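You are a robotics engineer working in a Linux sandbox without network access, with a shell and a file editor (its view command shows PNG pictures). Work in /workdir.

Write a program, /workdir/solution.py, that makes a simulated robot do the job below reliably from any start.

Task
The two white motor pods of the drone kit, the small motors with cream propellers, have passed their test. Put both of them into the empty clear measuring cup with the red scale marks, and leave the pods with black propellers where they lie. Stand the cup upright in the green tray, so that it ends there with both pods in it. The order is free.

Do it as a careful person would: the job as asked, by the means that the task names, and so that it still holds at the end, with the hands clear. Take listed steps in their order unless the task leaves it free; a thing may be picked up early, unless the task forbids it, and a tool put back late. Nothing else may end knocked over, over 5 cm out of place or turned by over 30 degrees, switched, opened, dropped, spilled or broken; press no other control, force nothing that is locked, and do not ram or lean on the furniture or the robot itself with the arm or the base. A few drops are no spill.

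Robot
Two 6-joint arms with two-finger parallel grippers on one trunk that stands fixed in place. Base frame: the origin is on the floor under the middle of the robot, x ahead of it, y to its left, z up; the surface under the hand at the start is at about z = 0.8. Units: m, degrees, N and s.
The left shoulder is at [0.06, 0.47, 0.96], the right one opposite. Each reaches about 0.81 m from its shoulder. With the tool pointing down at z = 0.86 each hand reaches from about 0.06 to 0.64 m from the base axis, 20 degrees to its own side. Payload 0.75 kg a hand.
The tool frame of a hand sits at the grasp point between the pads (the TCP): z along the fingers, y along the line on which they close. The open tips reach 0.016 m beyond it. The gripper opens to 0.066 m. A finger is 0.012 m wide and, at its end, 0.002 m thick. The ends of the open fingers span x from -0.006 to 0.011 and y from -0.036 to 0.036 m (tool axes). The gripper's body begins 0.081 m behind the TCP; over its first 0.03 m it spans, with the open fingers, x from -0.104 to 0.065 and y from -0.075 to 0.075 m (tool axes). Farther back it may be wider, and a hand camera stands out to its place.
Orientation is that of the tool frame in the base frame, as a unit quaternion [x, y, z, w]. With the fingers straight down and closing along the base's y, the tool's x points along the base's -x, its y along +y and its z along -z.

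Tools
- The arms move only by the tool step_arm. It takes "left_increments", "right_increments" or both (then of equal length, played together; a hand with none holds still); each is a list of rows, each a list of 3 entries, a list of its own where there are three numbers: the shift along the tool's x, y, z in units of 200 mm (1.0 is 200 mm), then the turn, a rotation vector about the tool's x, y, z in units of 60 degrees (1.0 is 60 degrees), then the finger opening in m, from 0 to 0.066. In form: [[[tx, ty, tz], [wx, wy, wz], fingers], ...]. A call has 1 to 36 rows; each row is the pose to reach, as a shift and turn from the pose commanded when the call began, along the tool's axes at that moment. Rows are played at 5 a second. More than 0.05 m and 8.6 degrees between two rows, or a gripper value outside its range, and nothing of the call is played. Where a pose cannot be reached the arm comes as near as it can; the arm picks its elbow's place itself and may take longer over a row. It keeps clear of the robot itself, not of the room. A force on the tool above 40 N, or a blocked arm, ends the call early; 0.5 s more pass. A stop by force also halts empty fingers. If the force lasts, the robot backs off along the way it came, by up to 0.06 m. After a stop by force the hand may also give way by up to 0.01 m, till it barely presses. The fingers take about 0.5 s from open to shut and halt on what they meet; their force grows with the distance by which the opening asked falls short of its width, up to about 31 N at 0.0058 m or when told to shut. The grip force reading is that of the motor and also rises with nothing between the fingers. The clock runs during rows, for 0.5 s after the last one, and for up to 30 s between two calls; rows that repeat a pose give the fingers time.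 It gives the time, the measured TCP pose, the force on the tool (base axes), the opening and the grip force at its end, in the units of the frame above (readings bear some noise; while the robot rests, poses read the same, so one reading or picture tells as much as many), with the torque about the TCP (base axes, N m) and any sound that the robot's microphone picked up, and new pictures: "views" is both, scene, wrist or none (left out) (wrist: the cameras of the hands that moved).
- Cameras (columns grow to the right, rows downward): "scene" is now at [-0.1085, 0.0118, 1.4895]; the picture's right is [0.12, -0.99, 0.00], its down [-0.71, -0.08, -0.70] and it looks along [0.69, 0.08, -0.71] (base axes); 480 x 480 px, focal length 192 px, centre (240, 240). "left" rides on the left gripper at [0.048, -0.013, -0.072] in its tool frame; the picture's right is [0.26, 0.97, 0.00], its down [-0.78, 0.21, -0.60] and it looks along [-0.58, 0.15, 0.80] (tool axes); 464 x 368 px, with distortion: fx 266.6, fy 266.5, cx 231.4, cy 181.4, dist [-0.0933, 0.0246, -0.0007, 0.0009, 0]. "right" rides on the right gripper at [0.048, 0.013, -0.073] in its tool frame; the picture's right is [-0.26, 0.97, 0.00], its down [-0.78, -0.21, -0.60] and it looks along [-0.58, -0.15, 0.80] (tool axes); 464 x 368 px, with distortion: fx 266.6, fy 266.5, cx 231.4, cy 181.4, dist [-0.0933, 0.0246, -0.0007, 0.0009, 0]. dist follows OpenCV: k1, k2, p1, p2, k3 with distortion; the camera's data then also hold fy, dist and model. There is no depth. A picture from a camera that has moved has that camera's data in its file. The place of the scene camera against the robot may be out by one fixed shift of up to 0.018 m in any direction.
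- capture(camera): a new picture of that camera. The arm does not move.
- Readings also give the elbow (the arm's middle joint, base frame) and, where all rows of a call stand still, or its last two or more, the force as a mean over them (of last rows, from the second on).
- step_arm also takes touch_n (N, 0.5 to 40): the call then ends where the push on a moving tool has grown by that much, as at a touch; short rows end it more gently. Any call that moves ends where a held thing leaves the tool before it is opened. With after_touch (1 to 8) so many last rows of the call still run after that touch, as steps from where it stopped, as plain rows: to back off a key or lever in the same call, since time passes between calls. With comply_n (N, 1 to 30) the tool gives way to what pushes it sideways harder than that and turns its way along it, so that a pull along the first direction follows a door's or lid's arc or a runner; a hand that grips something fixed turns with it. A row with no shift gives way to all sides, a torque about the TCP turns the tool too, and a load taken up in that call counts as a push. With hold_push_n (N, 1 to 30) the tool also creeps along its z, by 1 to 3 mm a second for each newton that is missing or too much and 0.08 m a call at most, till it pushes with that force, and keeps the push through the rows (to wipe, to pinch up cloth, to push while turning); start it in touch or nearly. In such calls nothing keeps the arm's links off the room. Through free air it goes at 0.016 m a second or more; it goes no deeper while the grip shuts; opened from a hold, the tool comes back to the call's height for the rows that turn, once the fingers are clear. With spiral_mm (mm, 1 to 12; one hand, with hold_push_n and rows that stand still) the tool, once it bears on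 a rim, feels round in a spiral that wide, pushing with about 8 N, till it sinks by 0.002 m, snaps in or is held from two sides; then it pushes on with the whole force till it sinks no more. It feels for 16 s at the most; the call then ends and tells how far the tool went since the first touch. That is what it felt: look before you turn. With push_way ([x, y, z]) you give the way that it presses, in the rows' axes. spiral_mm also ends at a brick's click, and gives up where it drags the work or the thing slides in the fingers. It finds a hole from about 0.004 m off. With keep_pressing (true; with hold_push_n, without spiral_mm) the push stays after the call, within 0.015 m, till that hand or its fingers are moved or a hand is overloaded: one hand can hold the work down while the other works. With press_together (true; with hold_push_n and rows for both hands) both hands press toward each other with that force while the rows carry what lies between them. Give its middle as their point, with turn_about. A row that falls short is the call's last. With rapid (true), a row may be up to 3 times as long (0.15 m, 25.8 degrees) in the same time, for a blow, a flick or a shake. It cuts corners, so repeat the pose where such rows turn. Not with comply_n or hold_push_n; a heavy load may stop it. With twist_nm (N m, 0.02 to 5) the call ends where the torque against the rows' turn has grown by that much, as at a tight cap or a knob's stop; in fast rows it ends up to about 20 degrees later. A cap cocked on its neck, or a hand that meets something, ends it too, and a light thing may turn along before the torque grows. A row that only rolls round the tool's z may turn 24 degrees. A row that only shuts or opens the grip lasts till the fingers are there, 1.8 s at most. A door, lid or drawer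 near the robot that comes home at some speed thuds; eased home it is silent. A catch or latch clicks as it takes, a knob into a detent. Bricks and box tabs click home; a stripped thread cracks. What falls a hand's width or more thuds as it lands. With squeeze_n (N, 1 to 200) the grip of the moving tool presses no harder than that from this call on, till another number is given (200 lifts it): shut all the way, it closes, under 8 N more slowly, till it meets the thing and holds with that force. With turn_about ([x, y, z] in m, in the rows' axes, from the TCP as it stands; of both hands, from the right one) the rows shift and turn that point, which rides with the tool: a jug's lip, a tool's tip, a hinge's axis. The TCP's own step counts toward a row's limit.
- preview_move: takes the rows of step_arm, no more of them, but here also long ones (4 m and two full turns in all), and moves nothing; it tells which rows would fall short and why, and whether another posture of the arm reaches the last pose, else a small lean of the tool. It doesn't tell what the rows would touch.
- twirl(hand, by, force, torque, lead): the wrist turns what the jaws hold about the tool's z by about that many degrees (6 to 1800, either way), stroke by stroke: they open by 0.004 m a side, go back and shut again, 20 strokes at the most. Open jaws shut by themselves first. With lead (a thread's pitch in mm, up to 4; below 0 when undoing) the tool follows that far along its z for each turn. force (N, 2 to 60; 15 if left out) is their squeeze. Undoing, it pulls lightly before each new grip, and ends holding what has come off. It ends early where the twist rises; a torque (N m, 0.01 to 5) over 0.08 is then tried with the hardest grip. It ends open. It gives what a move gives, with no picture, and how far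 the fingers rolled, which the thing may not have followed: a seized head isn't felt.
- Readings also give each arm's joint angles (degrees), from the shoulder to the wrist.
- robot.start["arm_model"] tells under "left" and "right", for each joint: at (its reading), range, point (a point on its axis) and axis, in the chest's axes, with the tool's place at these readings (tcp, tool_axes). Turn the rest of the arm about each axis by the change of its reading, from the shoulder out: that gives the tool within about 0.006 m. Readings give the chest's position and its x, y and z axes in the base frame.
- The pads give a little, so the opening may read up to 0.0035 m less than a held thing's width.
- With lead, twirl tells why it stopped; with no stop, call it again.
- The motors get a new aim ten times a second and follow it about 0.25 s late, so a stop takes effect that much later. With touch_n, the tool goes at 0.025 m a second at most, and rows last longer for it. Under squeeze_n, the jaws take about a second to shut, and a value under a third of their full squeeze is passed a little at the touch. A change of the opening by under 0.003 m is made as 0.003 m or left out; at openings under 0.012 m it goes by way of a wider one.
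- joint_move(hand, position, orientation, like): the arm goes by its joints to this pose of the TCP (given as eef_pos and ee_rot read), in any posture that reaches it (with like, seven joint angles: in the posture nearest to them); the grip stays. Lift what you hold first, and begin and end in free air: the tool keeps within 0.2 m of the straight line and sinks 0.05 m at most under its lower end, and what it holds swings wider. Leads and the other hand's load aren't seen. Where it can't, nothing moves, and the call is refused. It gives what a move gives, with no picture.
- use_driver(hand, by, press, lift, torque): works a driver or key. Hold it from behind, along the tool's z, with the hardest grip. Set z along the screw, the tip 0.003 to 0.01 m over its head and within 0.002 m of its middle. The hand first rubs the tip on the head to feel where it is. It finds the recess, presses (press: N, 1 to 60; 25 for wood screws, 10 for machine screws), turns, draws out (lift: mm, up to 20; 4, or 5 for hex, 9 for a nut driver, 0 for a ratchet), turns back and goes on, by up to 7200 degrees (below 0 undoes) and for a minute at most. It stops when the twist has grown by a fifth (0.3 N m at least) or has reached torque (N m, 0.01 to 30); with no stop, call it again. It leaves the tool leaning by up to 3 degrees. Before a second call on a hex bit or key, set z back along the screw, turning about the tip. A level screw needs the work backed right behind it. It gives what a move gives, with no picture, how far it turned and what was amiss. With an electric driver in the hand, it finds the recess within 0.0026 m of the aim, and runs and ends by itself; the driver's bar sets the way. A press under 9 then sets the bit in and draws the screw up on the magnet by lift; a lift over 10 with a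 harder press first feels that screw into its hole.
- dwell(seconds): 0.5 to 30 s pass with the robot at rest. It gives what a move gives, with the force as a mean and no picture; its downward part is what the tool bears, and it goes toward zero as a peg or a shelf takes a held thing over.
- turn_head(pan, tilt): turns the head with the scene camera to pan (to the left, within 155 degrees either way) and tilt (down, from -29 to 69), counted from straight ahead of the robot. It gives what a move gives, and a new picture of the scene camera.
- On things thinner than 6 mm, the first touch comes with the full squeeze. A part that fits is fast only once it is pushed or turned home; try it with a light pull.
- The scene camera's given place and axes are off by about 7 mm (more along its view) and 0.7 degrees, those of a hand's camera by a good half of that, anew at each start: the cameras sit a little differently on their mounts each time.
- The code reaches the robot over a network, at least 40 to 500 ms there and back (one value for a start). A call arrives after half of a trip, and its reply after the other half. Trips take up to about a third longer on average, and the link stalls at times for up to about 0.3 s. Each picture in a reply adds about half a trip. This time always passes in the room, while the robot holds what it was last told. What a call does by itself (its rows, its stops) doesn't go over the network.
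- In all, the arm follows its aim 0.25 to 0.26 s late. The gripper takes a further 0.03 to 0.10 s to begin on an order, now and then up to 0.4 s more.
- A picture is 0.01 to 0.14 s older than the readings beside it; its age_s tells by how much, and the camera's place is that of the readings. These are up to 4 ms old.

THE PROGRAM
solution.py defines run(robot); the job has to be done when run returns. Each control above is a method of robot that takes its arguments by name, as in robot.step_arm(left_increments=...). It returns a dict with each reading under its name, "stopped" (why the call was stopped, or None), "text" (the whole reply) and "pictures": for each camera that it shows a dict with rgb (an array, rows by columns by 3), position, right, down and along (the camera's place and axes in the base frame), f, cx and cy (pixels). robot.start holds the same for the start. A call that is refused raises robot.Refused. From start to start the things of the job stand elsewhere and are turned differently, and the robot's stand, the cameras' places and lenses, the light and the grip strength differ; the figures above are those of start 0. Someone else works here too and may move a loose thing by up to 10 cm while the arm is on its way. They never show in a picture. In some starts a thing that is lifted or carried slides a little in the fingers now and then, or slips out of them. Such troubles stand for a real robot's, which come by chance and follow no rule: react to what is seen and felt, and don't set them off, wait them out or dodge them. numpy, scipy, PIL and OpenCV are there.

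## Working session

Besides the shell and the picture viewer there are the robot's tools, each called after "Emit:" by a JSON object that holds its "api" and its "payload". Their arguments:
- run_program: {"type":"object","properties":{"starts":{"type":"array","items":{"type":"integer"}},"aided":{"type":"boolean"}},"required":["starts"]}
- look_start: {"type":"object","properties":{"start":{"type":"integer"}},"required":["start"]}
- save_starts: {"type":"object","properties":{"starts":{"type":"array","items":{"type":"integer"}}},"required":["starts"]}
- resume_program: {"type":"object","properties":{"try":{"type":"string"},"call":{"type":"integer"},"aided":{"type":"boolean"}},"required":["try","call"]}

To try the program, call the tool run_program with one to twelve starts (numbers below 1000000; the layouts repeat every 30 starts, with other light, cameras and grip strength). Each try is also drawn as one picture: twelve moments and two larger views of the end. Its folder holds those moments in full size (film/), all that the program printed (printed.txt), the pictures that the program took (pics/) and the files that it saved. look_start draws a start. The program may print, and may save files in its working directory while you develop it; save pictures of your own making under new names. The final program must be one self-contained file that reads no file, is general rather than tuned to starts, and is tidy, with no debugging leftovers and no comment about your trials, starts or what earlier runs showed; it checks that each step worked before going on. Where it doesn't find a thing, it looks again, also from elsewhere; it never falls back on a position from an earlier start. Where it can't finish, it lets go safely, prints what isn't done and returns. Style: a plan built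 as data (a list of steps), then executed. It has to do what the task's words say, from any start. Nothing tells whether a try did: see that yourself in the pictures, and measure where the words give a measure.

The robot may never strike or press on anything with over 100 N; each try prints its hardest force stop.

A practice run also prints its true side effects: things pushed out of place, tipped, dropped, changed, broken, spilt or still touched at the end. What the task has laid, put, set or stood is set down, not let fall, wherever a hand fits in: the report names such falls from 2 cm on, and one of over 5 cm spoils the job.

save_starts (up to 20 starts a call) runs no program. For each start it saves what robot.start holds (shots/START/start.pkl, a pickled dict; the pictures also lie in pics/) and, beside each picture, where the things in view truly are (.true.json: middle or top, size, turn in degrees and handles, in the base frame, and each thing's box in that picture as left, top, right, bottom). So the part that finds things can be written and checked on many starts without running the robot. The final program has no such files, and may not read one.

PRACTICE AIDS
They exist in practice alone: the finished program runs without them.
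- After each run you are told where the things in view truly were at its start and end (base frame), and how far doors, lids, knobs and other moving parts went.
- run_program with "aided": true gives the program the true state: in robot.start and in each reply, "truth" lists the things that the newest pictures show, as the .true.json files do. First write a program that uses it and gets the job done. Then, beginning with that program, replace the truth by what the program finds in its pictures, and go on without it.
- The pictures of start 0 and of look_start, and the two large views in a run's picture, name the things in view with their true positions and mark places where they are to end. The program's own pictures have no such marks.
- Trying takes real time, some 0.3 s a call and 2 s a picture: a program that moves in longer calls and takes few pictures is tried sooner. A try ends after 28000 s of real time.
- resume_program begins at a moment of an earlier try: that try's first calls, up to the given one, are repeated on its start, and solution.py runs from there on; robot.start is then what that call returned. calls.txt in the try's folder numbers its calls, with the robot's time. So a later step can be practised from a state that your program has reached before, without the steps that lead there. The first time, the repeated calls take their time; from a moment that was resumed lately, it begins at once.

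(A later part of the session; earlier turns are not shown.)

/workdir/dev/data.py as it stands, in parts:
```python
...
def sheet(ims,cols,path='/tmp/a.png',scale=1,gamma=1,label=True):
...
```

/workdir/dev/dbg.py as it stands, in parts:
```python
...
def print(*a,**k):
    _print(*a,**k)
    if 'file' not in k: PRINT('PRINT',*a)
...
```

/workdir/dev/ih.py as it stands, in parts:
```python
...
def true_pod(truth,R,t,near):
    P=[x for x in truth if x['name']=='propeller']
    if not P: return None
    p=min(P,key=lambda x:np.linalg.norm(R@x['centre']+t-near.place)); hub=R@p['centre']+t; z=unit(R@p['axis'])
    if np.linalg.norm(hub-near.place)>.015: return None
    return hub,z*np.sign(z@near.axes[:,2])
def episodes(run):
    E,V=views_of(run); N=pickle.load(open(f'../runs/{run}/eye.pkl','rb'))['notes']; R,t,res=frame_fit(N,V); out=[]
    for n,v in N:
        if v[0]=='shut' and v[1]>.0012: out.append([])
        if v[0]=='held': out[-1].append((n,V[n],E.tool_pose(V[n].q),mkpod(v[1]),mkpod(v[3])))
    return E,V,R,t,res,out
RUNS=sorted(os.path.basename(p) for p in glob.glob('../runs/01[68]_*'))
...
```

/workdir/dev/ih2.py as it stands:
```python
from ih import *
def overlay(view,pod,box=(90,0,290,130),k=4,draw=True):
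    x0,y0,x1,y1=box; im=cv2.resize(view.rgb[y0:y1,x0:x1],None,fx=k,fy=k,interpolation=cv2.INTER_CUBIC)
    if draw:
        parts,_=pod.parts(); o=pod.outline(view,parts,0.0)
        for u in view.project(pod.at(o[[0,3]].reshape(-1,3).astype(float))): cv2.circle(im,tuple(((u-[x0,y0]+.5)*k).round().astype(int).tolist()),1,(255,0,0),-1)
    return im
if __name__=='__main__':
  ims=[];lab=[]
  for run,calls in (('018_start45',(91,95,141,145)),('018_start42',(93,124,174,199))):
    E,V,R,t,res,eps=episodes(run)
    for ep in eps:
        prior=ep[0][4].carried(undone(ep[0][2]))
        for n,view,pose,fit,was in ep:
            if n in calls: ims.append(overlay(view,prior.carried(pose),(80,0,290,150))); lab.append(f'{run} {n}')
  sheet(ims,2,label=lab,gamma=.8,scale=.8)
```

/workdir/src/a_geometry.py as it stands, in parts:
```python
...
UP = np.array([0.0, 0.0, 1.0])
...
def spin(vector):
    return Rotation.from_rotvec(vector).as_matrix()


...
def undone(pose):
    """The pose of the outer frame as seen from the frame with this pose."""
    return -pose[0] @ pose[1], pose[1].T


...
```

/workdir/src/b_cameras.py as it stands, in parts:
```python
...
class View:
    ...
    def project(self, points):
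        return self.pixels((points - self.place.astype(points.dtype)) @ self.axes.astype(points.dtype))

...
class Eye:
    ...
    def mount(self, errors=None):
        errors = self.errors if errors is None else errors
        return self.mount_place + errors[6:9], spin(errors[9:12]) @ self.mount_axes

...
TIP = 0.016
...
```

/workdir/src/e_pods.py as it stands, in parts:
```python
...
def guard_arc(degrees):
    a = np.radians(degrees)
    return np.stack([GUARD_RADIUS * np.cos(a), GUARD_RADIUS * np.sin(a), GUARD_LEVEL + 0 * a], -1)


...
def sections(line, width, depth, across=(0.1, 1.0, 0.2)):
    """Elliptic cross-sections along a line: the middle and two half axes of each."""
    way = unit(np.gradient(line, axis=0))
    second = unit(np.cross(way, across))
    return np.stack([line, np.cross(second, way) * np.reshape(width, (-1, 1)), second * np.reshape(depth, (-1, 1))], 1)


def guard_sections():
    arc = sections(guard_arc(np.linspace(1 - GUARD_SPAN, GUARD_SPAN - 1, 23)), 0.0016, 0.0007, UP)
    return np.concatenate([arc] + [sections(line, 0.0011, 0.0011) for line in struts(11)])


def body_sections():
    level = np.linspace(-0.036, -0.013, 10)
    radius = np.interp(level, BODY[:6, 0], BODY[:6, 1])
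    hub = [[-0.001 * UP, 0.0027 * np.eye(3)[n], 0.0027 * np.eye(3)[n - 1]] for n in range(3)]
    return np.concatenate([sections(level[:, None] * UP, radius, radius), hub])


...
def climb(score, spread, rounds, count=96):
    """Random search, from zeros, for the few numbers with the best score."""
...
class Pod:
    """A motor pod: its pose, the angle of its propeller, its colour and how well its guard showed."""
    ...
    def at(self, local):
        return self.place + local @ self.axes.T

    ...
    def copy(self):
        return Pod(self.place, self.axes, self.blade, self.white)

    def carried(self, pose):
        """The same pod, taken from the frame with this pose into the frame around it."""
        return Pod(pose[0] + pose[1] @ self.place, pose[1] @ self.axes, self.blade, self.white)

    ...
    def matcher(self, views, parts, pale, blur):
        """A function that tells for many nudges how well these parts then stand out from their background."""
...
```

```bash
cd /workdir/dev; time python ih.py 2>&1 | head -120
```

```text
016_start0 frame res 1.7
   70 true hub [20.9 -3.9 33. ] z [-0.01  1.   -0.01] | prior err [1.3 0.1 2.3] 0.7 | fit err [-2.7  1.3  4.1] 1.4
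   73 true hub [22.  -3.4 33.9] z [-0.01  1.   -0.01] | prior err [ 0.3 -0.4  1.5] 0.8 | fit err [-2.4  4.5 -4.1] 8.6
   79 true hub [21.7 -3.2 34. ] z [-0.01  1.   -0.01] | prior err [ 0.5 -0.6  1.4] 0.5 | fit err [-2.9  4.3 -3.9] 9.5

   156 true hub [18.  -4.7 39.8] z [-0.01  1.   -0.  ] | prior err [ 1.6  2.3 -0. ] 0.3 | fit err [ 0.6  1.6 -0.1] 1.0
   161 true hub [17.6 -4.2 41. ] z [-0.  1.  0.] | prior err [ 2.1  1.7 -1.2] 0.2 | fit err [ 0.5  1.8 -1.4] 0.7
   169 true hub [17.1 -3.8 40.7] z [0. 1. 0.] | prior err [ 2.6  1.4 -1. ] 0.4 | fit err [ 0.7  1.5 -1. ] 0.9

016_start34 frame res 1.1
   65 true hub [30.1 -8.3 22.9] z [-0.01  1.   -0.  ] | prior err [-0.9  0.3  1.9] 0.7 | fit err [-1.6  0.9  2. ] 4.0
   70 true hub [30.3 -4.  27.1] z [-0.01  1.   -0.  ] | prior err [-1.1 -4.  -2.3] 0.5 | fit err [-1.7  1.8  1. ] 2.2
   77 true hub [29.5 -3.2 26.3] z [-0.01  1.   -0.  ] | prior err [-0.3 -4.8 -1.5] 0.6 | fit err [-0.7  1.3  2.3] 2.7

   111 true hub [23.7 -7.8 36. ] z [-0.01  1.   -0.02] | prior err [ 1.3  1.2 -0.1] 1.4 | fit err [-0.7  0.4  0.2] 0.4
   115 true hub [20.1 -2.5 41.8] z [-0.02  1.   -0.02] | prior err [ 4.9 -4.  -5.9] 1.6 | fit err [ 0.   1.  -1.9] 0.2
   123 true hub [19.4 -2.3 41.6] z [-0.01  1.   -0.02] | prior err [ 5.5 -4.2 -5.8] 1.3 | fit err [ 0.7  0.7 -2.5] 1.6

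016_start41 frame res 3.0
   115 true hub [25.9 -9.7 23.8] z [-0.02  1.   -0.01] | prior err [0.8 1.1 0.3] 0.9 | fit err [0.5 2.  0.8] 5.7
   118 true hub [29.9 -3.7 21.4] z [-0.01  1.   -0.01] | prior err [-3.2 -5.   2.8] 1.1 | fit err [-0.4  0.9 -0.2] 1.0
   123 true hub [30.  -4.5 21.5] z [-0.01  1.   -0.01] | prior err [-3.3 -4.2  2.7] 0.8 | fit err [0.2 1.8 1. ] 3.4

   153 true hub [24.8 -9.7 34. ] z [-0.02  1.   -0.  ] | prior err [0.8 2.7 1.3] 1.2 | fit err [0.1 2.7 1.2] 0.8
   157 true hub [17.7 -4.7 36.3] z [-0.01  1.   -0.02] | prior err [ 8.  -2.3 -1.1] 1.4 | fit err [-0.1  1.8 -1.6] 1.0
   163 true hub [17.5 -5.1 36. ] z [-0.01  1.   -0.01] | prior err [ 8.2 -1.9 -0.8] 1.1 | fit err [ 0.4  1.8 -1.6] 1.2

016_start46 frame res 1.1
   63 true hub [30.2 -4.2 23.7] z [-0.02  1.   -0.01] | prior err [0.4 0.7 1.6] 1.1 | fit err [-0.2  1.5  1.9] 0.5
   68 true hub [31.1 -3.6 26.2] z [-0.01  1.   -0.01] | prior err [-0.5  0.1 -0.9] 0.9 | fit err [-3.1  2.6  1.9] 3.6
   76 true hub [30.5 -3.4 25.7] z [-0.01  1.   -0.  ] | prior err [ 0.1 -0.2 -0.4] 0.5 | fit err [-1.2  2.3 -1.4] 3.7

   136 true hub [22.2 -4.2 35. ] z [-0.01  1.   -0.02] | prior err [1.1 0.3 1. ] 1.2 | fit err [-0.   1.5  1.7] 0.3
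   141 true hub [22.6 -3.2 37.3] z [-0.01  1.   -0.01] | prior err [ 0.7 -0.8 -1.2] 1.0 | fit err [-1.   1.4  0. ] 0.5
   148 true hub [22.5 -3.2 37.4] z [-0.01  1.   -0.01] | prior err [ 0.8 -0.7 -1.3] 0.6 | fit err [-0.7  1.3 -0.6] 0.6

018_start33 frame res 1.9
   59 true hub [24.5 -5.  33.7] z [ 0.  1. -0.] | prior err [0.6 0.6 0.8] 0.8 | fit err [-0.4  1.  -1.8] 2.2
   62 true hub [24.4 -2.7 35.2] z [-0.02  1.   -0.03] | prior err [ 0.7 -1.6 -0.7] 2.7 | fit err [-0.2  0.9 -4.4] 0.7
   66 true hub [24.1 -2.6 35.2] z [-0.02  1.   -0.03] | prior err [ 0.9 -1.7 -0.7] 2.5 | fit err [-0.   1.6 -4.1] 1.6
   71 true hub [24.3 -2.6 36.5] z [-0.02  1.   -0.03] | prior err [ 0.7 -1.8 -1.9] 2.5 | fit err [-1.2  3.1 -5.6] 7.9

   108 true hub [17.7 -2.8 37.6] z [-0.02  1.   -0.03] | prior err [3.  2.4 2. ] 1.6 | fit err [2.2 1.8 2.5] 1.4
   110 true hub [18.2 -2.1 38.3] z [-0.02  1.   -0.03] | prior err [2.4 1.7 1.3] 1.9 | fit err [-0.5  1.  -0.3] 0.7
   113 true hub [18.6 -1.8 38.9] z [-0.01  1.   -0.04] | prior err [2.1 1.4 0.7] 2.2 | fit err [ 1.2 -0.9 -3.8] 6.7
   121 true hub [18.1 -2.2 38.5] z [-0.01  1.   -0.04] | prior err [2.5 1.8 1.1] 2.0 | fit err [ 0.8 -1.  -1.9] 8.1

   149 true hub [24.1 -4.2 35.8] z [0.03 1.   0.03] | prior err [-0.9  1.1 -0.4] 2.2 | fit err [ 0.   0.1 -0.9] 0.4
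   152 true hub [26.5 -5.8 35.8] z [0.03 1.   0.03] | prior err [-3.2  2.7 -0.3] 2.6 | fit err [-0.4  1.8  0.6] 1.2
   156 true hub [25.  -8.1 37.9] z [0.07 0.99 0.07] | prior err [-1.8  5.  -2.4] 5.9 | fit err [ 1.4  2.7 -0.4] 5.5
   162 true hub [27.2 -8.7 36.6] z [0.09 0.99 0.09] | prior err [-4.   5.7 -1.1] 7.3 | fit err [ 1.5  2.5 -0.9] 5.0

018_start41 frame res 1.2
   63 true hub [30.1 -2.7 24.9] z [-0.01  1.   -0.01] | prior err [ 2.4 -0.6  0.5] 0.7 | fit err [-1.8  1.8  5.8] 11.7
   66 true hub [30.3 -2.7 25.5] z [-0.01  1.    0.  ] | prior err [ 2.1 -0.7 -0.1] 0.4 | fit err [-0.9  1.5  2.3] 13.8
   70 true hub [30.3 -2.5 25.4] z [-0.01  1.    0.  ] | prior err [ 2.2 -0.9 -0. ] 0.5 | fit err [-0.5  1.3  0.7] 0.3
   74 true hub [31.2 -3.  25.8] z [-0.01  1.   -0.01] | prior err [ 1.3 -0.4 -0.5] 0.7 | fit err [-1.5  1.8  0. ] 0.5
   93 true hub [30.6 -3.1 25.6] z [-0.01  1.   -0.01] | prior err [ 1.9 -0.3 -0.2] 0.6 | fit err [-0.5  2.   0.1] 2.3
   97 true hub [30.2 -3.3 25.9] z [-0.  1. -0.] | prior err [ 2.2 -0.  -0.5] 0.3 | fit err [-0.9  2.2  0.9] 1.1
   103 true hub [31.  -3.  26.1] z [-0.01  1.   -0.  ] | prior err [ 1.5 -0.4 -0.7] 0.6 | fit err [-1.5  1.8  0.2] 4.1

   138 true hub [20.9 -3.2 35.8] z [0.02 1.   0.02] | prior err [1.1 0.4 0.6] 1.5 | fit err [ 0.9  0.9 -0.1] 0.6
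   140 true hub [21.7 -4.4 36.2] z [0.02 1.   0.01] | prior err [0.3 1.6 0.1] 1.5 | fit err [-0.6  2.2  0.1] 1.4
   144 true hub [21.8 -4.2 36.3] z [0.01 1.   0.01] | prior err [0.2 1.4 0.1] 1.2 | fit err [-0.6  2.   0.2] 0.9
   152 true hub [21.6 -4.1 37. ] z [0.02 1.   0.01] | prior err [ 0.4  1.3 -0.6] 1.6 | fit err [-0.5  1.8 -0.4] 0.5

018_start42 frame res 1.0
   89 true hub [31.3 -3.9 26.9] z [ 0.  1. -0.] | prior err [-0.3 -0.5 -0.5] 0.4 | fit err [-1.1  1.1 -1.1] 4.9
   93 true hub [30.2 -5.  26.8] z [0. 1. 0.] | prior err [ 0.8  0.7 -0.4] 0.2 | fit err [ 0.1  2.3 -0.4] 1.8
   97 true hub [30.3 -4.5 27.4] z [0.01 1.   0.  ] | prior err [ 0.7  0.2 -0.9] 0.5 | fit err [-0.1  1.4 -1.6] 0.9
   105 true hub [30.4 -3.9 27.3] z [0.01 1.   0.01] | prior err [ 0.7 -0.4 -0.9] 0.5 | fit err [ 0.4  0.9 -2.2] 1.9
   120 true hub [30.8 -5.6 26.9] z [ 0.  1. -0.] | prior err [ 0.3  1.3 -0.5] 0.3 | fit err [-0.4  2.9 -0.3] 1.2
   124 true hub [30.7 -4.5 27.2] z [0.01 1.   0.  ] | prior err [ 0.3  0.2 -0.8] 0.5 | fit err [ 1.9 -4.8 -3.5] 10.0
   130 true hub [30.2 -3.9 26.8] z [0.01 1.   0.01] | prior err [ 0.9 -0.4 -0.4] 0.7 | fit err [ 3.5 -6.3 -5.7] 9.4

   168 true hub [19.6 -3.  36.6] z [-0.01  1.   -0.01] | prior err [1.5 1.3 0.3] 1.0 | fit err [ 0.1  0.8 -0.1] 0.5
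   170 true hub [20.6 -3.7 36.2] z [-0.01  1.   -0.01] | prior err [0.5 2.  0.7] 0.9 | fit err [-1.   1.2 -2.8] 3.1
   174 true hub [20.6 -3.1 35.9] z [-0.01  1.   -0.01] | prior err [0.5 1.4 1. ] 1.0 | fit err [-0.6  0.9 -1.2] 1.1
   182 true hub [20.7 -3.  36.3] z [-0.01  1.   -0.01] | prior err [0.4 1.3 0.7] 0.9 | fit err [-0.4  0.6 -1.9] 0.4
   199 true hub [19.9 -4.3 36. ] z [-0.01  1.   -0.02] | prior err [1.2 2.6 1. ] 1.3 | fit err [ 0.4  1.8 -3.7] 2.2
   203 true hub [19.7 -3.8 36.2] z [-0.    1.   -0.01] | prior err [1.4 2.1 0.7] 0.9 | fit err [ 0.8  1.5 -2.3] 0.8
   208 true hub [20.3 -3.1 36.2] z [-0.01  1.   -0.01] | prior err [0.8 1.5 0.7] 1.1 | fit err [ 0.3  0.9 -2.2] 0.4

018_start43 frame res 1.3
   64 true hub [23.6 -2.3 32.7] z [-0.01  1.   -0.02] | prior err [ 2.3  1.5 -1.7] 1.2 | fit err [-0.5  0.7 -4.4] 1.2
   67 true hub [25.7  1.8 31.9] z [-0.1   0.99 -0.09] | prior err [ 0.2 -2.6 -0.9] 7.9 | fit err [-0.9  1.4  2.3] 1.6
   71 true hub [27.6  0.7 30.8] z [-0.1   0.99 -0.06] | prior err [-1.7 -1.4  0.2] 6.5 | fit err [-0.9  1.1 -0.3] 1.3
   76 true hub [27.9  1.1 30.7] z [-0.09  0.99 -0.06] | prior err [-2.  -1.8  0.2] 6.5 | fit err [-1.7  0.7  1.5] 1.6

   107 true hub [17.5 -3.2 39. ] z [-0.  1.  0.] | prior err [1.1 0.9 0.3] 0.1 | fit err [0.  1.7 1.4] 1.2
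   110 true hub [18.3 -1.3 39.1] z [-0.03  1.   -0.05] | prior err [ 0.3 -1.   0.3] 3.4 | fit err [-0.3  1.6  0.8] 1.0
   114 true hub [18.7 -0.9 39. ] z [-0.03  1.   -0.05] | prior err [-0.  -1.4  0.4] 3.5 | fit err [-1.  1.  1.] 1.3
   119 true hub [18.8 -0.7 39.8] z [-0.03  1.   -0.05] | prior err [-0.2 -1.5 -0.4] 3.6 | fit err [-1.5  1.6  0.7] 3.0

018_start44 frame res 0.2
   62 true hub [23.4 -6.7 29.1] z [0.   1.   0.03] | prior err [5.1 2.1 0.4] 1.7 | fit err [3.5 3.9 0.8] 2.2
   65 true hub [29.6 -2.3 27.4] z [0.01 1.   0.03] | prior err [-1.1 -2.3  2.2] 1.6 | fit err [-2.2 -0.6  3.3] 2.3
   69 true hub [28.  -4.4 29. ] z [0.02 1.   0.01] | prior err [ 0.5 -0.2  0.6] 1.2 | fit err [-0.6  2.  -0.2] 1.1
   75 true hub [28.4 -4.4 29.3] z [0.03 1.   0.01] | prior err [ 0.2 -0.2  0.2] 1.5 | fit err [-0.1  2.  -5.5] 6.0

   111 true hub [ 19.2 -10.2  36.6] z [-0.02  1.    0.03] | prior err [2.2 9.  1.3] 2.0 | fit err [-0.   8.3  1.9] 2.4
   113 true hub [21.7 -4.  37.9] z [-0.02  1.   -0.01] | prior err [-0.4  2.8 -0. ] 0.8 | fit err [-3.1  2.9  0.4] 0.9
   117 true hub [17.8 -2.8 37.5] z [-0.01  1.    0.01] | prior err [3.6 1.6 0.4] 1.0 | fit err [ 1.8  0.9 -0.7] 0.6
   124 true hub [18.4 -3.8 36.8] z [-0.01  1.    0.01] | prior err [2.9 2.6 1.1] 0.9 | fit err [ 1.2  2.1 -0.4] 2.3

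018_start45 frame res 1.4
   88 true hub [24.7 -3.3 33.5] z [ 0.  1. -0.] | prior err [ 0.7  0.6 -0.8] 0.1 | fit err [-0.   1.4  0.8] 4.0
   91 true hub [25.2 -4.3 32.7] z [-0.    1.    0.01] | prior err [ 0.2  1.5 -0.1] 0.4 | fit err [-1.   2.1  1.4] 4.0
   95 true hub [25.  -4.2 32.9] z [ 0.  1. -0.] | prior err [ 0.4  1.5 -0.2] 0.2 | fit err [-1.   1.6  1.3] 3.1
   103 true hub [24.7 -4.3 32.7] z [-0.01  1.   -0.  ] | prior err [ 0.7  1.6 -0. ] 0.2 | fit err [-0.8  1.8  1.8] 2.4

   139 true hub [16.9 -3.3 38.1] z [-0.01  1.   -0.01] | prior err [-0.1  0.8  1.7] 1.0 | fit err [-1.1  1.8  1.2] 1.2
   141 true hub [16.1 -3.  38.3] z [-0.01  1.   -0.01] | prior err [0.8 0.5 1.5] 0.8 | fit err [0.1 2.1 4.2] 2.6
   145 true hub [17.5 -3.9 37.7] z [-0.01  1.   -0.02] | prior err [-0.7  1.4  2. ] 1.0 | fit err [-4.1  1.9  4.8] 4.8
   153 true hub [17.6 -3.7 38.5] z [-0.01  1.   -0.01] | prior err [-0.8  1.2  1.2] 1.0 | fit err [-4.6  1.8  4.3] 4.5

real	0m0.609s
user	0m0.536s
sys	0m0.220s
```

```bash
cd /workdir/dev; cat > ih3.py <<'EOF'
from ih2 import *
ims=[];lab=[]
for run,calls in (('018_start33',(59,62,66,71,149,152,156,162)),('018_start43',(64,67,71,76))):
    E,V,R,t,res,eps=episodes(run)
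    for ep in eps:
        prior=ep[0][4].carried(undone(ep[0][2]))
        for n,view,pose,fit,was in ep:
            if n in calls: ims.append(overlay(view,prior.carried(pose),(60,0,300,190),2,False)); lab.append(f'{run} {n}')
sheet(ims,4,label=lab,gamma=.8,scale=.85)
EOF
python ih3.py; grep -n "held\|STOP\|SOUND\|shut\|release\|PRINT\|moved" ../runs/018_start33/out.txt | cut -c1-170 | head -60
```

```text
14:56 t132 shut 0.0025
16:59 t138 held <W hub [0.5812 0.1181 0.9301] z [0.74 0.5  0.46] b -32 s 0.25> was <W hub [0.5819 0.1186 0.9274] z [0.77 0.47 0.43] b -32 s 0.00>
19:62 t146 held <W hub [0.1943 0.1445 0.9402] z [-0.04  1.   -0.03] b -32 s 0.21> was <W hub [0.1945 0.1439 0.9415] z [-0.08  1.   -0.05] b -32 s 0.00>
22:66 t154 held <W hub [0.2424 0.248  0.9337] z [0.19 0.1  0.98] b -32 s 0.22 mid [  1.   4. 115.] com [ -6.  14. 116.] up [-0.02 -0.21  0.98]> was <W hub [0.2422 0.2478 
24:71 t163 held <W hub [0.2381 0.2342 0.9002] z [0.33 0.01 0.94] b -32 s 0.40 mid [-5. -8. 80.] com [-13.   2.  83.] up [-0.21 -0.26  0.94]> was <W hub [0.2373 0.2352 0.8
27:74 t168 release <W hub [0.2376 0.2365 0.8878] z [0.34 0.01 0.94] b -32 s 0.00 mid [-6. -5. 67.] com [-13.   4.  70.] up [-0.21 -0.26  0.94]> 
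38:105 t241 shut 0.0025
40:108 t247 held <W hub [0.6478 0.1858 0.9095] z [-0.02  1.   -0.08] b 56 s 0.12> was <W hub [0.6468 0.1863 0.9093] z [-0.    1.   -0.09] b 56 s 0.00>
43:110 t253 held <W hub [0.2193 0.1342 0.9284] z [-0.36  0.93 -0.07] b 56 s 0.27> was <W hub [0.2191 0.134  0.9277] z [-0.36  0.93 -0.1 ] b 56 s 0.00>
46:113 t260 held <W hub [0.2476 0.2444 0.9296] z [-0.03  0.6   0.8 ] b 56 s 0.22 mid [  9.  -7. 123.] com [  3.   2. 117.] up [ 0.55 -0.25  0.8 ]> was <W hub [0.2506 0.24
48:121 t274 held <W hub [0.2544 0.247  0.9023] z [0.04 0.59 0.81] b 56 s 0.12 mid [13. -5. 95.] com [ 8.  5. 89.] up [ 0.54 -0.24  0.81]> was <W hub [0.2526 0.2471 0.9027
51:   ## moved 122 measuring cup [0.241, 0.231, 0.84] [0.244, 0.235, 0.843] 7
52:123 t277 release <W hub [0.2554 0.2458 0.8921] z [0.04 0.59 0.81] b 56 s 0.00 mid [14. -6. 85.] com [ 9.  3. 79.] up [ 0.55 -0.23  0.81]> 
55:   ## moved 124 measuring cup [0.244, 0.235, 0.843] [0.241, 0.231, 0.84] 0
65:146 t338 shut 0.0025
67:149 t343 held <W hub [0.2576 0.2525 0.9403] z [-0.09  0.64  0.77] b 66 s 0.52 mid [ 20.   1. 135.] com [ 15.   9. 128.] up [ 0.6  -0.24  0.77]> was <W hub [0.2584 0.25
70:152 t352 held <W hub [0.3287 0.2531 0.9531] z [-0.99 -0.09 -0.12] b 66 s 0.41> was <W hub [0.3276 0.2567 0.952 ] z [-0.99 -0.1  -0.12] b 66 s 0.00>
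73:156 t362 held <W hub [0.265  0.2165 0.932 ] z [ 0.21 -0.39  0.9 ] b 66 s 0.30 mid [  3.   1. 121.] com [ 13.  -5. 117.] up [ 0.39 -0.22  0.9 ]> was <W hub [0.2656 0.21
75:162 t372 held <W hub [0.2676 0.2201 0.9017] z [ 0.32 -0.38  0.87] b 66 s 0.34 mid [ 3.  2. 92.] com [13. -2. 87.] up [ 0.44 -0.22  0.87]> was <W hub [0.2647 0.2195 0.9
78:PRINT Trying to put it into the cup as well: the cup may have been moved.
85:PRINT Trying to put it into the cup as well: something slipped out of the fingers.
87:SOUND 179 heard thud
107:PRINT Trying to find both white pods: a white pod is not to be seen.
137:PRINT Trying to find both white pods: a white pod is not to be seen.
167:PRINT Trying to find both white pods: a white pod is not to be seen.
180:PRINT Not done: find both white pods; pick up a white pod; put it into the cup; pick up the other white pod; put it into the cup as well; find the green tray; take ho
```

View /tmp/a.png

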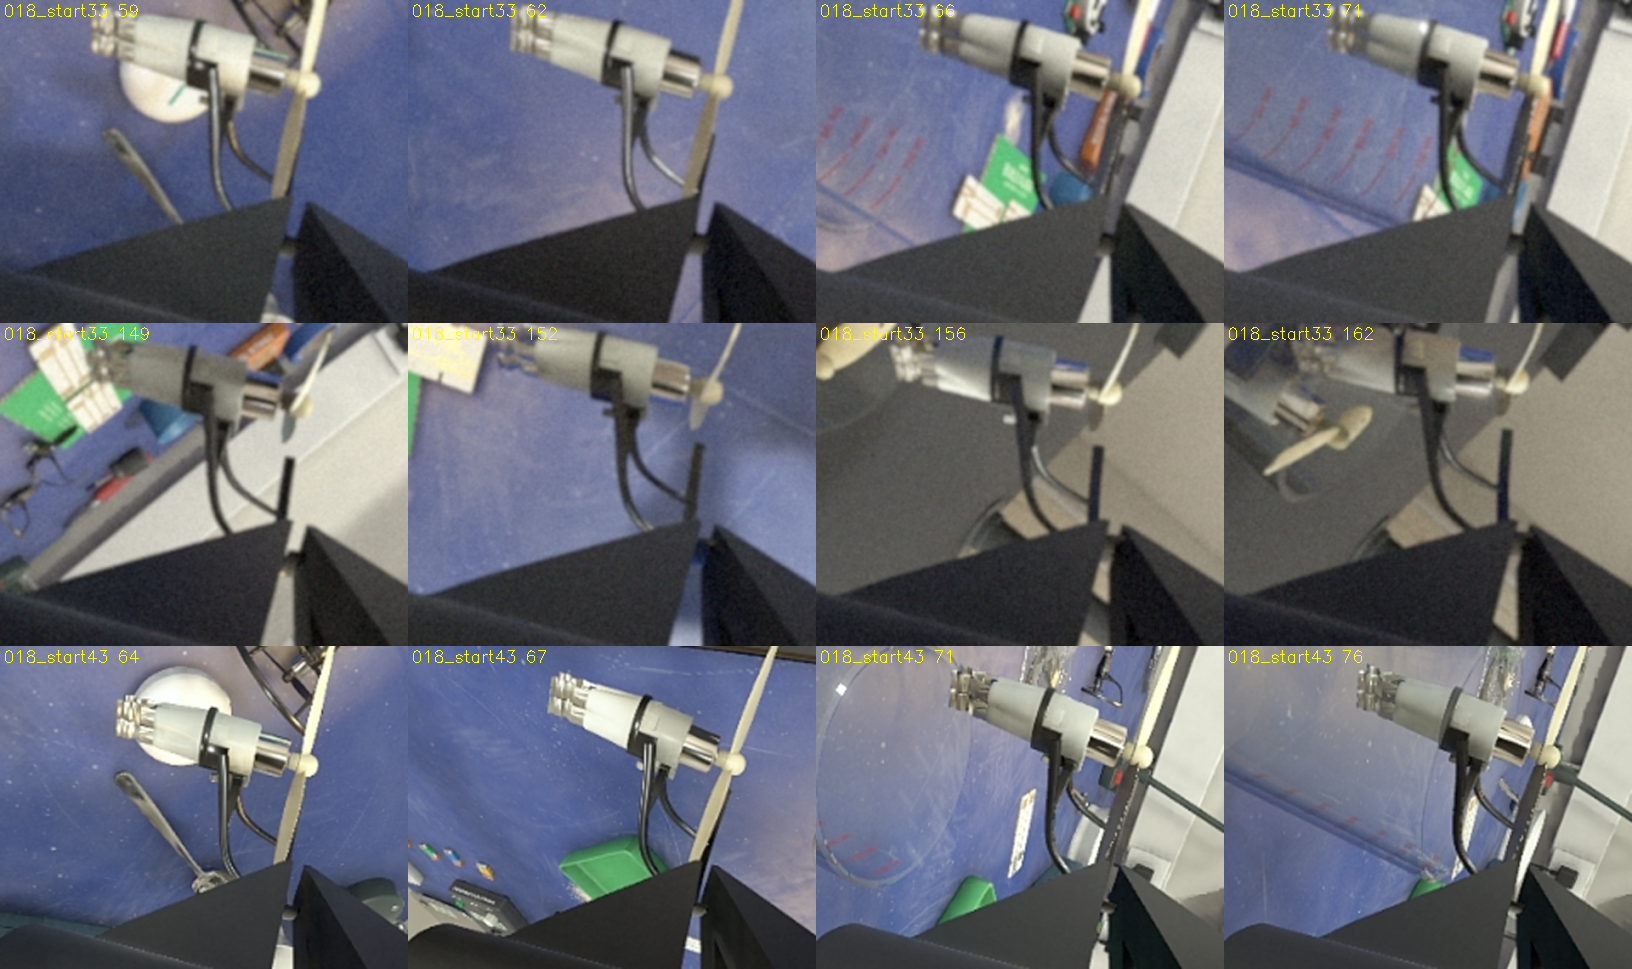

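```bash
cd /workdir/dev; cat > ih4.py <<'EOF'
from ih2 import *
def seated(held):
    """closest seat parameters: returns sign, and a snapped pod"""
    s=np.sign(held.axes[1,2]); arc=held.at(guard_arc(np.linspace(-55,55,111))); k=np.argmin(np.abs(arc[:,0])+np.abs(arc[:,2]-(TIP-.003))*0.3)
    pin=arc[k]; w=np.cross(held.axes[:,2],[0,s,0]); R=spin(w*np.arcsin(min(1,np.linalg.norm(w)))/max(np.linalg.norm(w),1e-9))
    return Pod(pin*[1,0,1]+R@(held.place-pin),R@held.axes,held.blade,True),k-55
def slid(held,deg,by):
    """by: (...,5) dx,dy,dz,spin,roll (m equivalents)"""
    pin=held.at(guard_arc(deg)); tang=held.axes@np.array([-np.sin(np.radians(deg)),np.cos(np.radians(deg)),0])
    R=spin(by[...,3:4]/.03*np.array([0,1.,0]))@spin(by[...,4:5]/.03*tang)
    return pin+by[...,:3]+R@(held.place-pin),R@held.axes
def ring_sections(toward,z=-.022,r=.0058):
    a=np.arctan2(toward[1],toward[0])+np.radians(np.linspace(-60,60,9))
    return sections(np.c_[r*np.cos(a),r*np.sin(a),z+0*a],.0006,.0006,UP)
def toolview(view,pose):
    import copy
    v=copy.copy(view); v.place=(view.place-pose[0])@pose[1]; v.axes=pose[1].T@view.axes; return v
def data():
    out=[]
    for run in RUNS:
        E,V,R,t,res,eps=episodes(run); off,mount=E.mount()
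        for ep in eps:
            prior=ep[0][4].carried(undone(ep[0][2])); seq=[]
            for n,view,pose,fit,was in ep:
                tp=true_pod(view.truth,R,t,fit)
                if tp is None: continue
                v=toolview(view,pose); v.place,v.axes=off,mount
                z=tp[1]@pose[1]; seq.append((n,v,(tp[0]-pose[0])@pose[1]+.0015*z,z))
            out.append((run,prior,seq))
    return out
if __name__=='__main__':
    D=data(); ims=[];lab=[]
    for run,prior,seq in D[10:22]:
        p,deg=seated(prior); n,v,hub,z=seq[1]
        im=overlay(v,p,(80,0,290,150),3)
        for u in v.project(p.at(ring_sections((v.place-p.place)@p.axes)[:,0])): cv2.circle(im,tuple(((u-[80,0]+.5)*3).round().astype(int).tolist()),2,(0,255,0),-1)
        ims.append(im); lab.append(f'{run} {n} {deg}')
    sheet(ims,3,label=lab,gamma=.8,scale=.85)
EOF
python ih4.py
```

```text
(no output)
```

View /tmp/a.png

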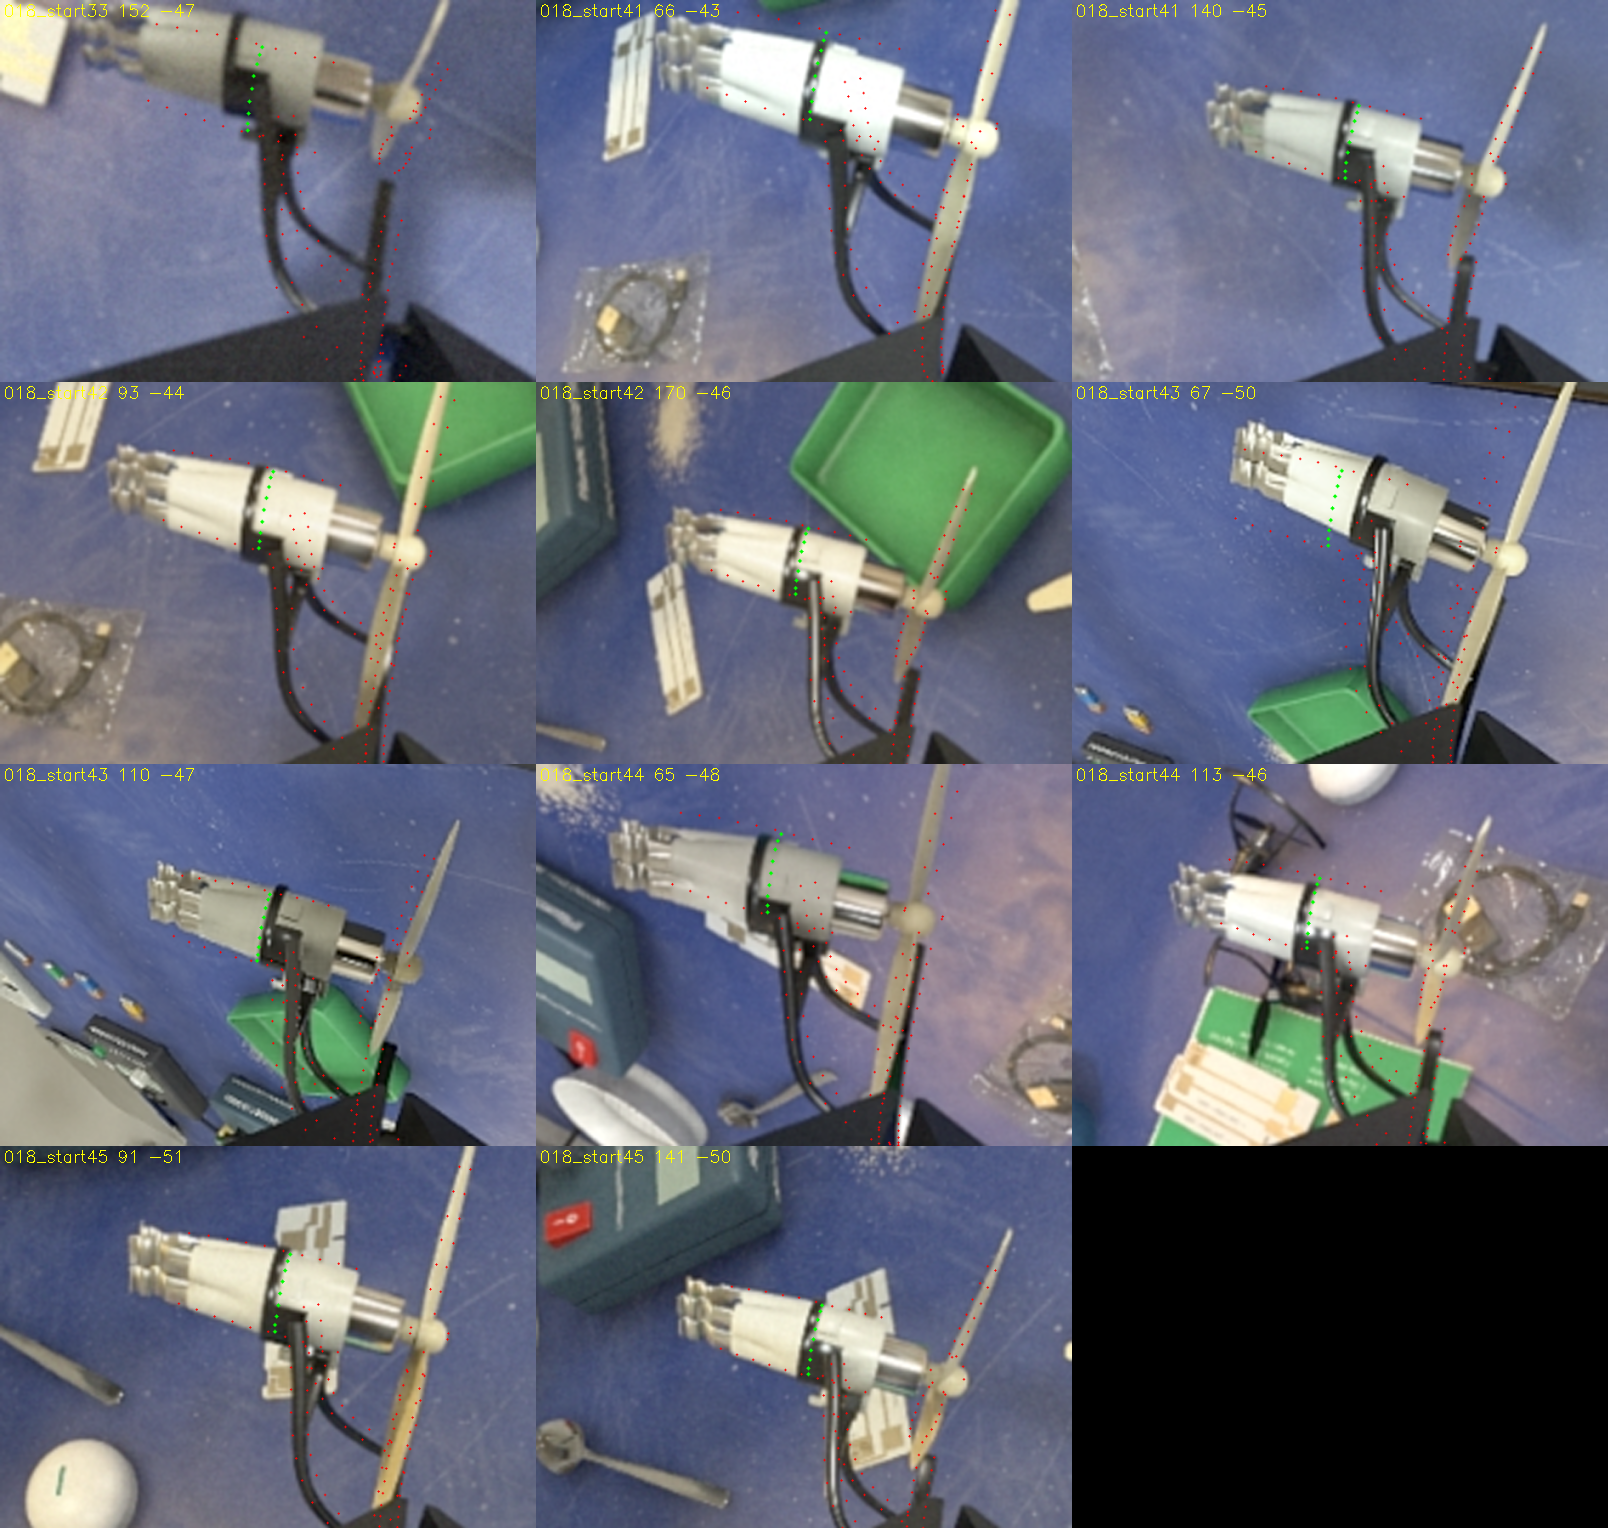

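```bash
cd /workdir/dev; cat > ih5.py <<'EOF'
from ih4 import *
import itertools
class Held(Pod):
    def nudged(self,by): return slid(self,self.deg,by)
def mk(p,deg):
    h=Held(p.place,p.axes,p.blade,True); h.deg=deg; return h
def scorer(h,v,blur,W,ringz):
    ms=[]
    ms.append((W[0],h.matcher([v],guard_sections(),False,blur)))
    ms.append((W[1],h.matcher([v],ring_sections((v.place-h.place)@h.axes,ringz),False,blur)))
    ms.append((W[2],h.matcher([v],body_sections()[:10],True,blur)))
    ms.append((W[3],h.matcher([v],body_sections()[10:],True,blur)))
    return lambda by: sum(w*m(by) for w,m in ms if w)/sum(W)
SP=np.array([.0015,.0004,.001,.002,.003])
def fit(h,v,W,pen,ringz=-.0227,blurs=(4,2,1)):
    tot=np.zeros(5)
    for blur in blurs:
        m=scorer(h,v,blur,W,ringz)
        tot=tot+climb(lambda by: m(by+tot)-pen*np.log1p((((by+tot)/SP)**2)).sum(1),SP*blur/3.5,8)
    return mk(Pod(*h.nudged(tot),h.blade,True),h.deg),m(tot[None])[0],m(0*tot[None])[0]
if __name__=='__main__':
  D=[d for d in data() if d[0].startswith('018')]
  for W,pen in (((1,0,0,0),.02),((2,1,1,0),.02),((2,1,1,.5),.02),((2,1,1,.5),.05),((1,1,1,.5),.03),((1,1,2,.5),.03)):
    for noise in (0,1):
      rng=np.random.default_rng(1); errs=[];t=time.time()
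      for run,prior,seq in D:
        p,deg=seated(prior); h=mk(p,deg)
        for k,(n,v,hub,z) in enumerate(seq):
            g=mk(Pod(*h.nudged(noise*rng.normal(size=5)*SP*[1,0,1,1,1]),h.blade,True),deg)
            f,s1,s0=fit(g,v,W,pen)
            errs.append((k,*((f.place-hub)*1e3),np.degrees(np.arccos(min(1,f.axes[:,2]@z))),s1,s0))
      e=np.array(errs); d=np.linalg.norm(e[:,1:4],axis=1)
      print(W,pen,noise,'hub mean',e[:,1:4].mean(0).round(1),'sd',e[:,1:4].std(0).round(1),'ang med %.1f 90%% %.1f max %.1f'%(np.median(e[:,4]),np.percentile(e[:,4],90),e[:,4].max()),'score %.2f min %.2f'%(e[:,5].mean(),e[:,5].min()),'t %.2f'%((time.time()-t)/len(e)))
EOF
python ih5.py
```

```text
(1, 0, 0, 0) 0.02 0 hub mean [-1.7  0.4  0.7] sd [3.2 2.  2.7] ang med 0.8 90% 2.7 max 16.0 score 0.33 min 0.07 t 0.02
(1, 0, 0, 0) 0.02 1 hub mean [-1.7  0.6  0.5] sd [4.6 2.7 3.1] ang med 1.1 90% 5.1 max 20.2 score 0.31 min 0.02 t 0.01
(2, 1, 1, 0) 0.02 0 hub mean [ 0.  -0.2  0.2] sd [1.  1.1 1.2] ang med 0.9 90% 1.7 max 2.9 score 0.36 min 0.14 t 0.02
(2, 1, 1, 0) 0.02 1 hub mean [-0.  -0.2  0.1] sd [1.7 1.1 1.2] ang med 0.9 90% 1.8 max 3.0 score 0.35 min 0.08 t 0.02
(2, 1, 1, 0.5) 0.02 0 hub mean [ 0.  -0.2  0. ] sd [1.  1.1 1.2] ang med 0.8 90% 1.7 max 1.9 score 0.35 min 0.15 t 0.03
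(2, 1, 1, 0.5) 0.02 1 hub mean [-0.1 -0.3 -0.1] sd [1.6 1.7 1.2] ang med 0.9 90% 1.7 max 18.1 score 0.34 min 0.05 t 0.03
(2, 1, 1, 0.5) 0.05 0 hub mean [-0.  -0.2  0.3] sd [1.  1.1 1.1] ang med 0.9 90% 1.7 max 1.9 score 0.33 min 0.13 t 0.03
(2, 1, 1, 0.5) 0.05 1 hub mean [ 0.1 -0.3  0. ] sd [2.  1.8 1.7] ang med 0.9 90% 1.9 max 18.0 score 0.31 min 0.05 t 0.03
(1, 1, 1, 0.5) 0.03 0 hub mean [ 0.  -0.3  0.2] sd [1.  1.1 1.1] ang med 0.9 90% 1.8 max 1.9 score 0.37 min 0.10 t 0.03
(1, 1, 1, 0.5) 0.03 1 hub mean [ 0.  -0.2  0. ] sd [1.6 1.1 1.5] ang med 0.9 90% 1.8 max 2.2 score 0.36 min 0.05 t 0.03
(1, 1, 2, 0.5) 0.03 0 hub mean [ 0.  -0.3  0.3] sd [1.  1.1 1.1] ang med 1.0 90% 1.8 max 2.0 score 0.38 min 0.11 t 0.03
(1, 1, 2, 0.5) 0.03 1 hub mean [-0.  -0.2  0.1] sd [1.7 1.1 1.6] ang med 1.0 90% 1.9 max 3.9 score 0.36 min 0.05 t 0.03
```

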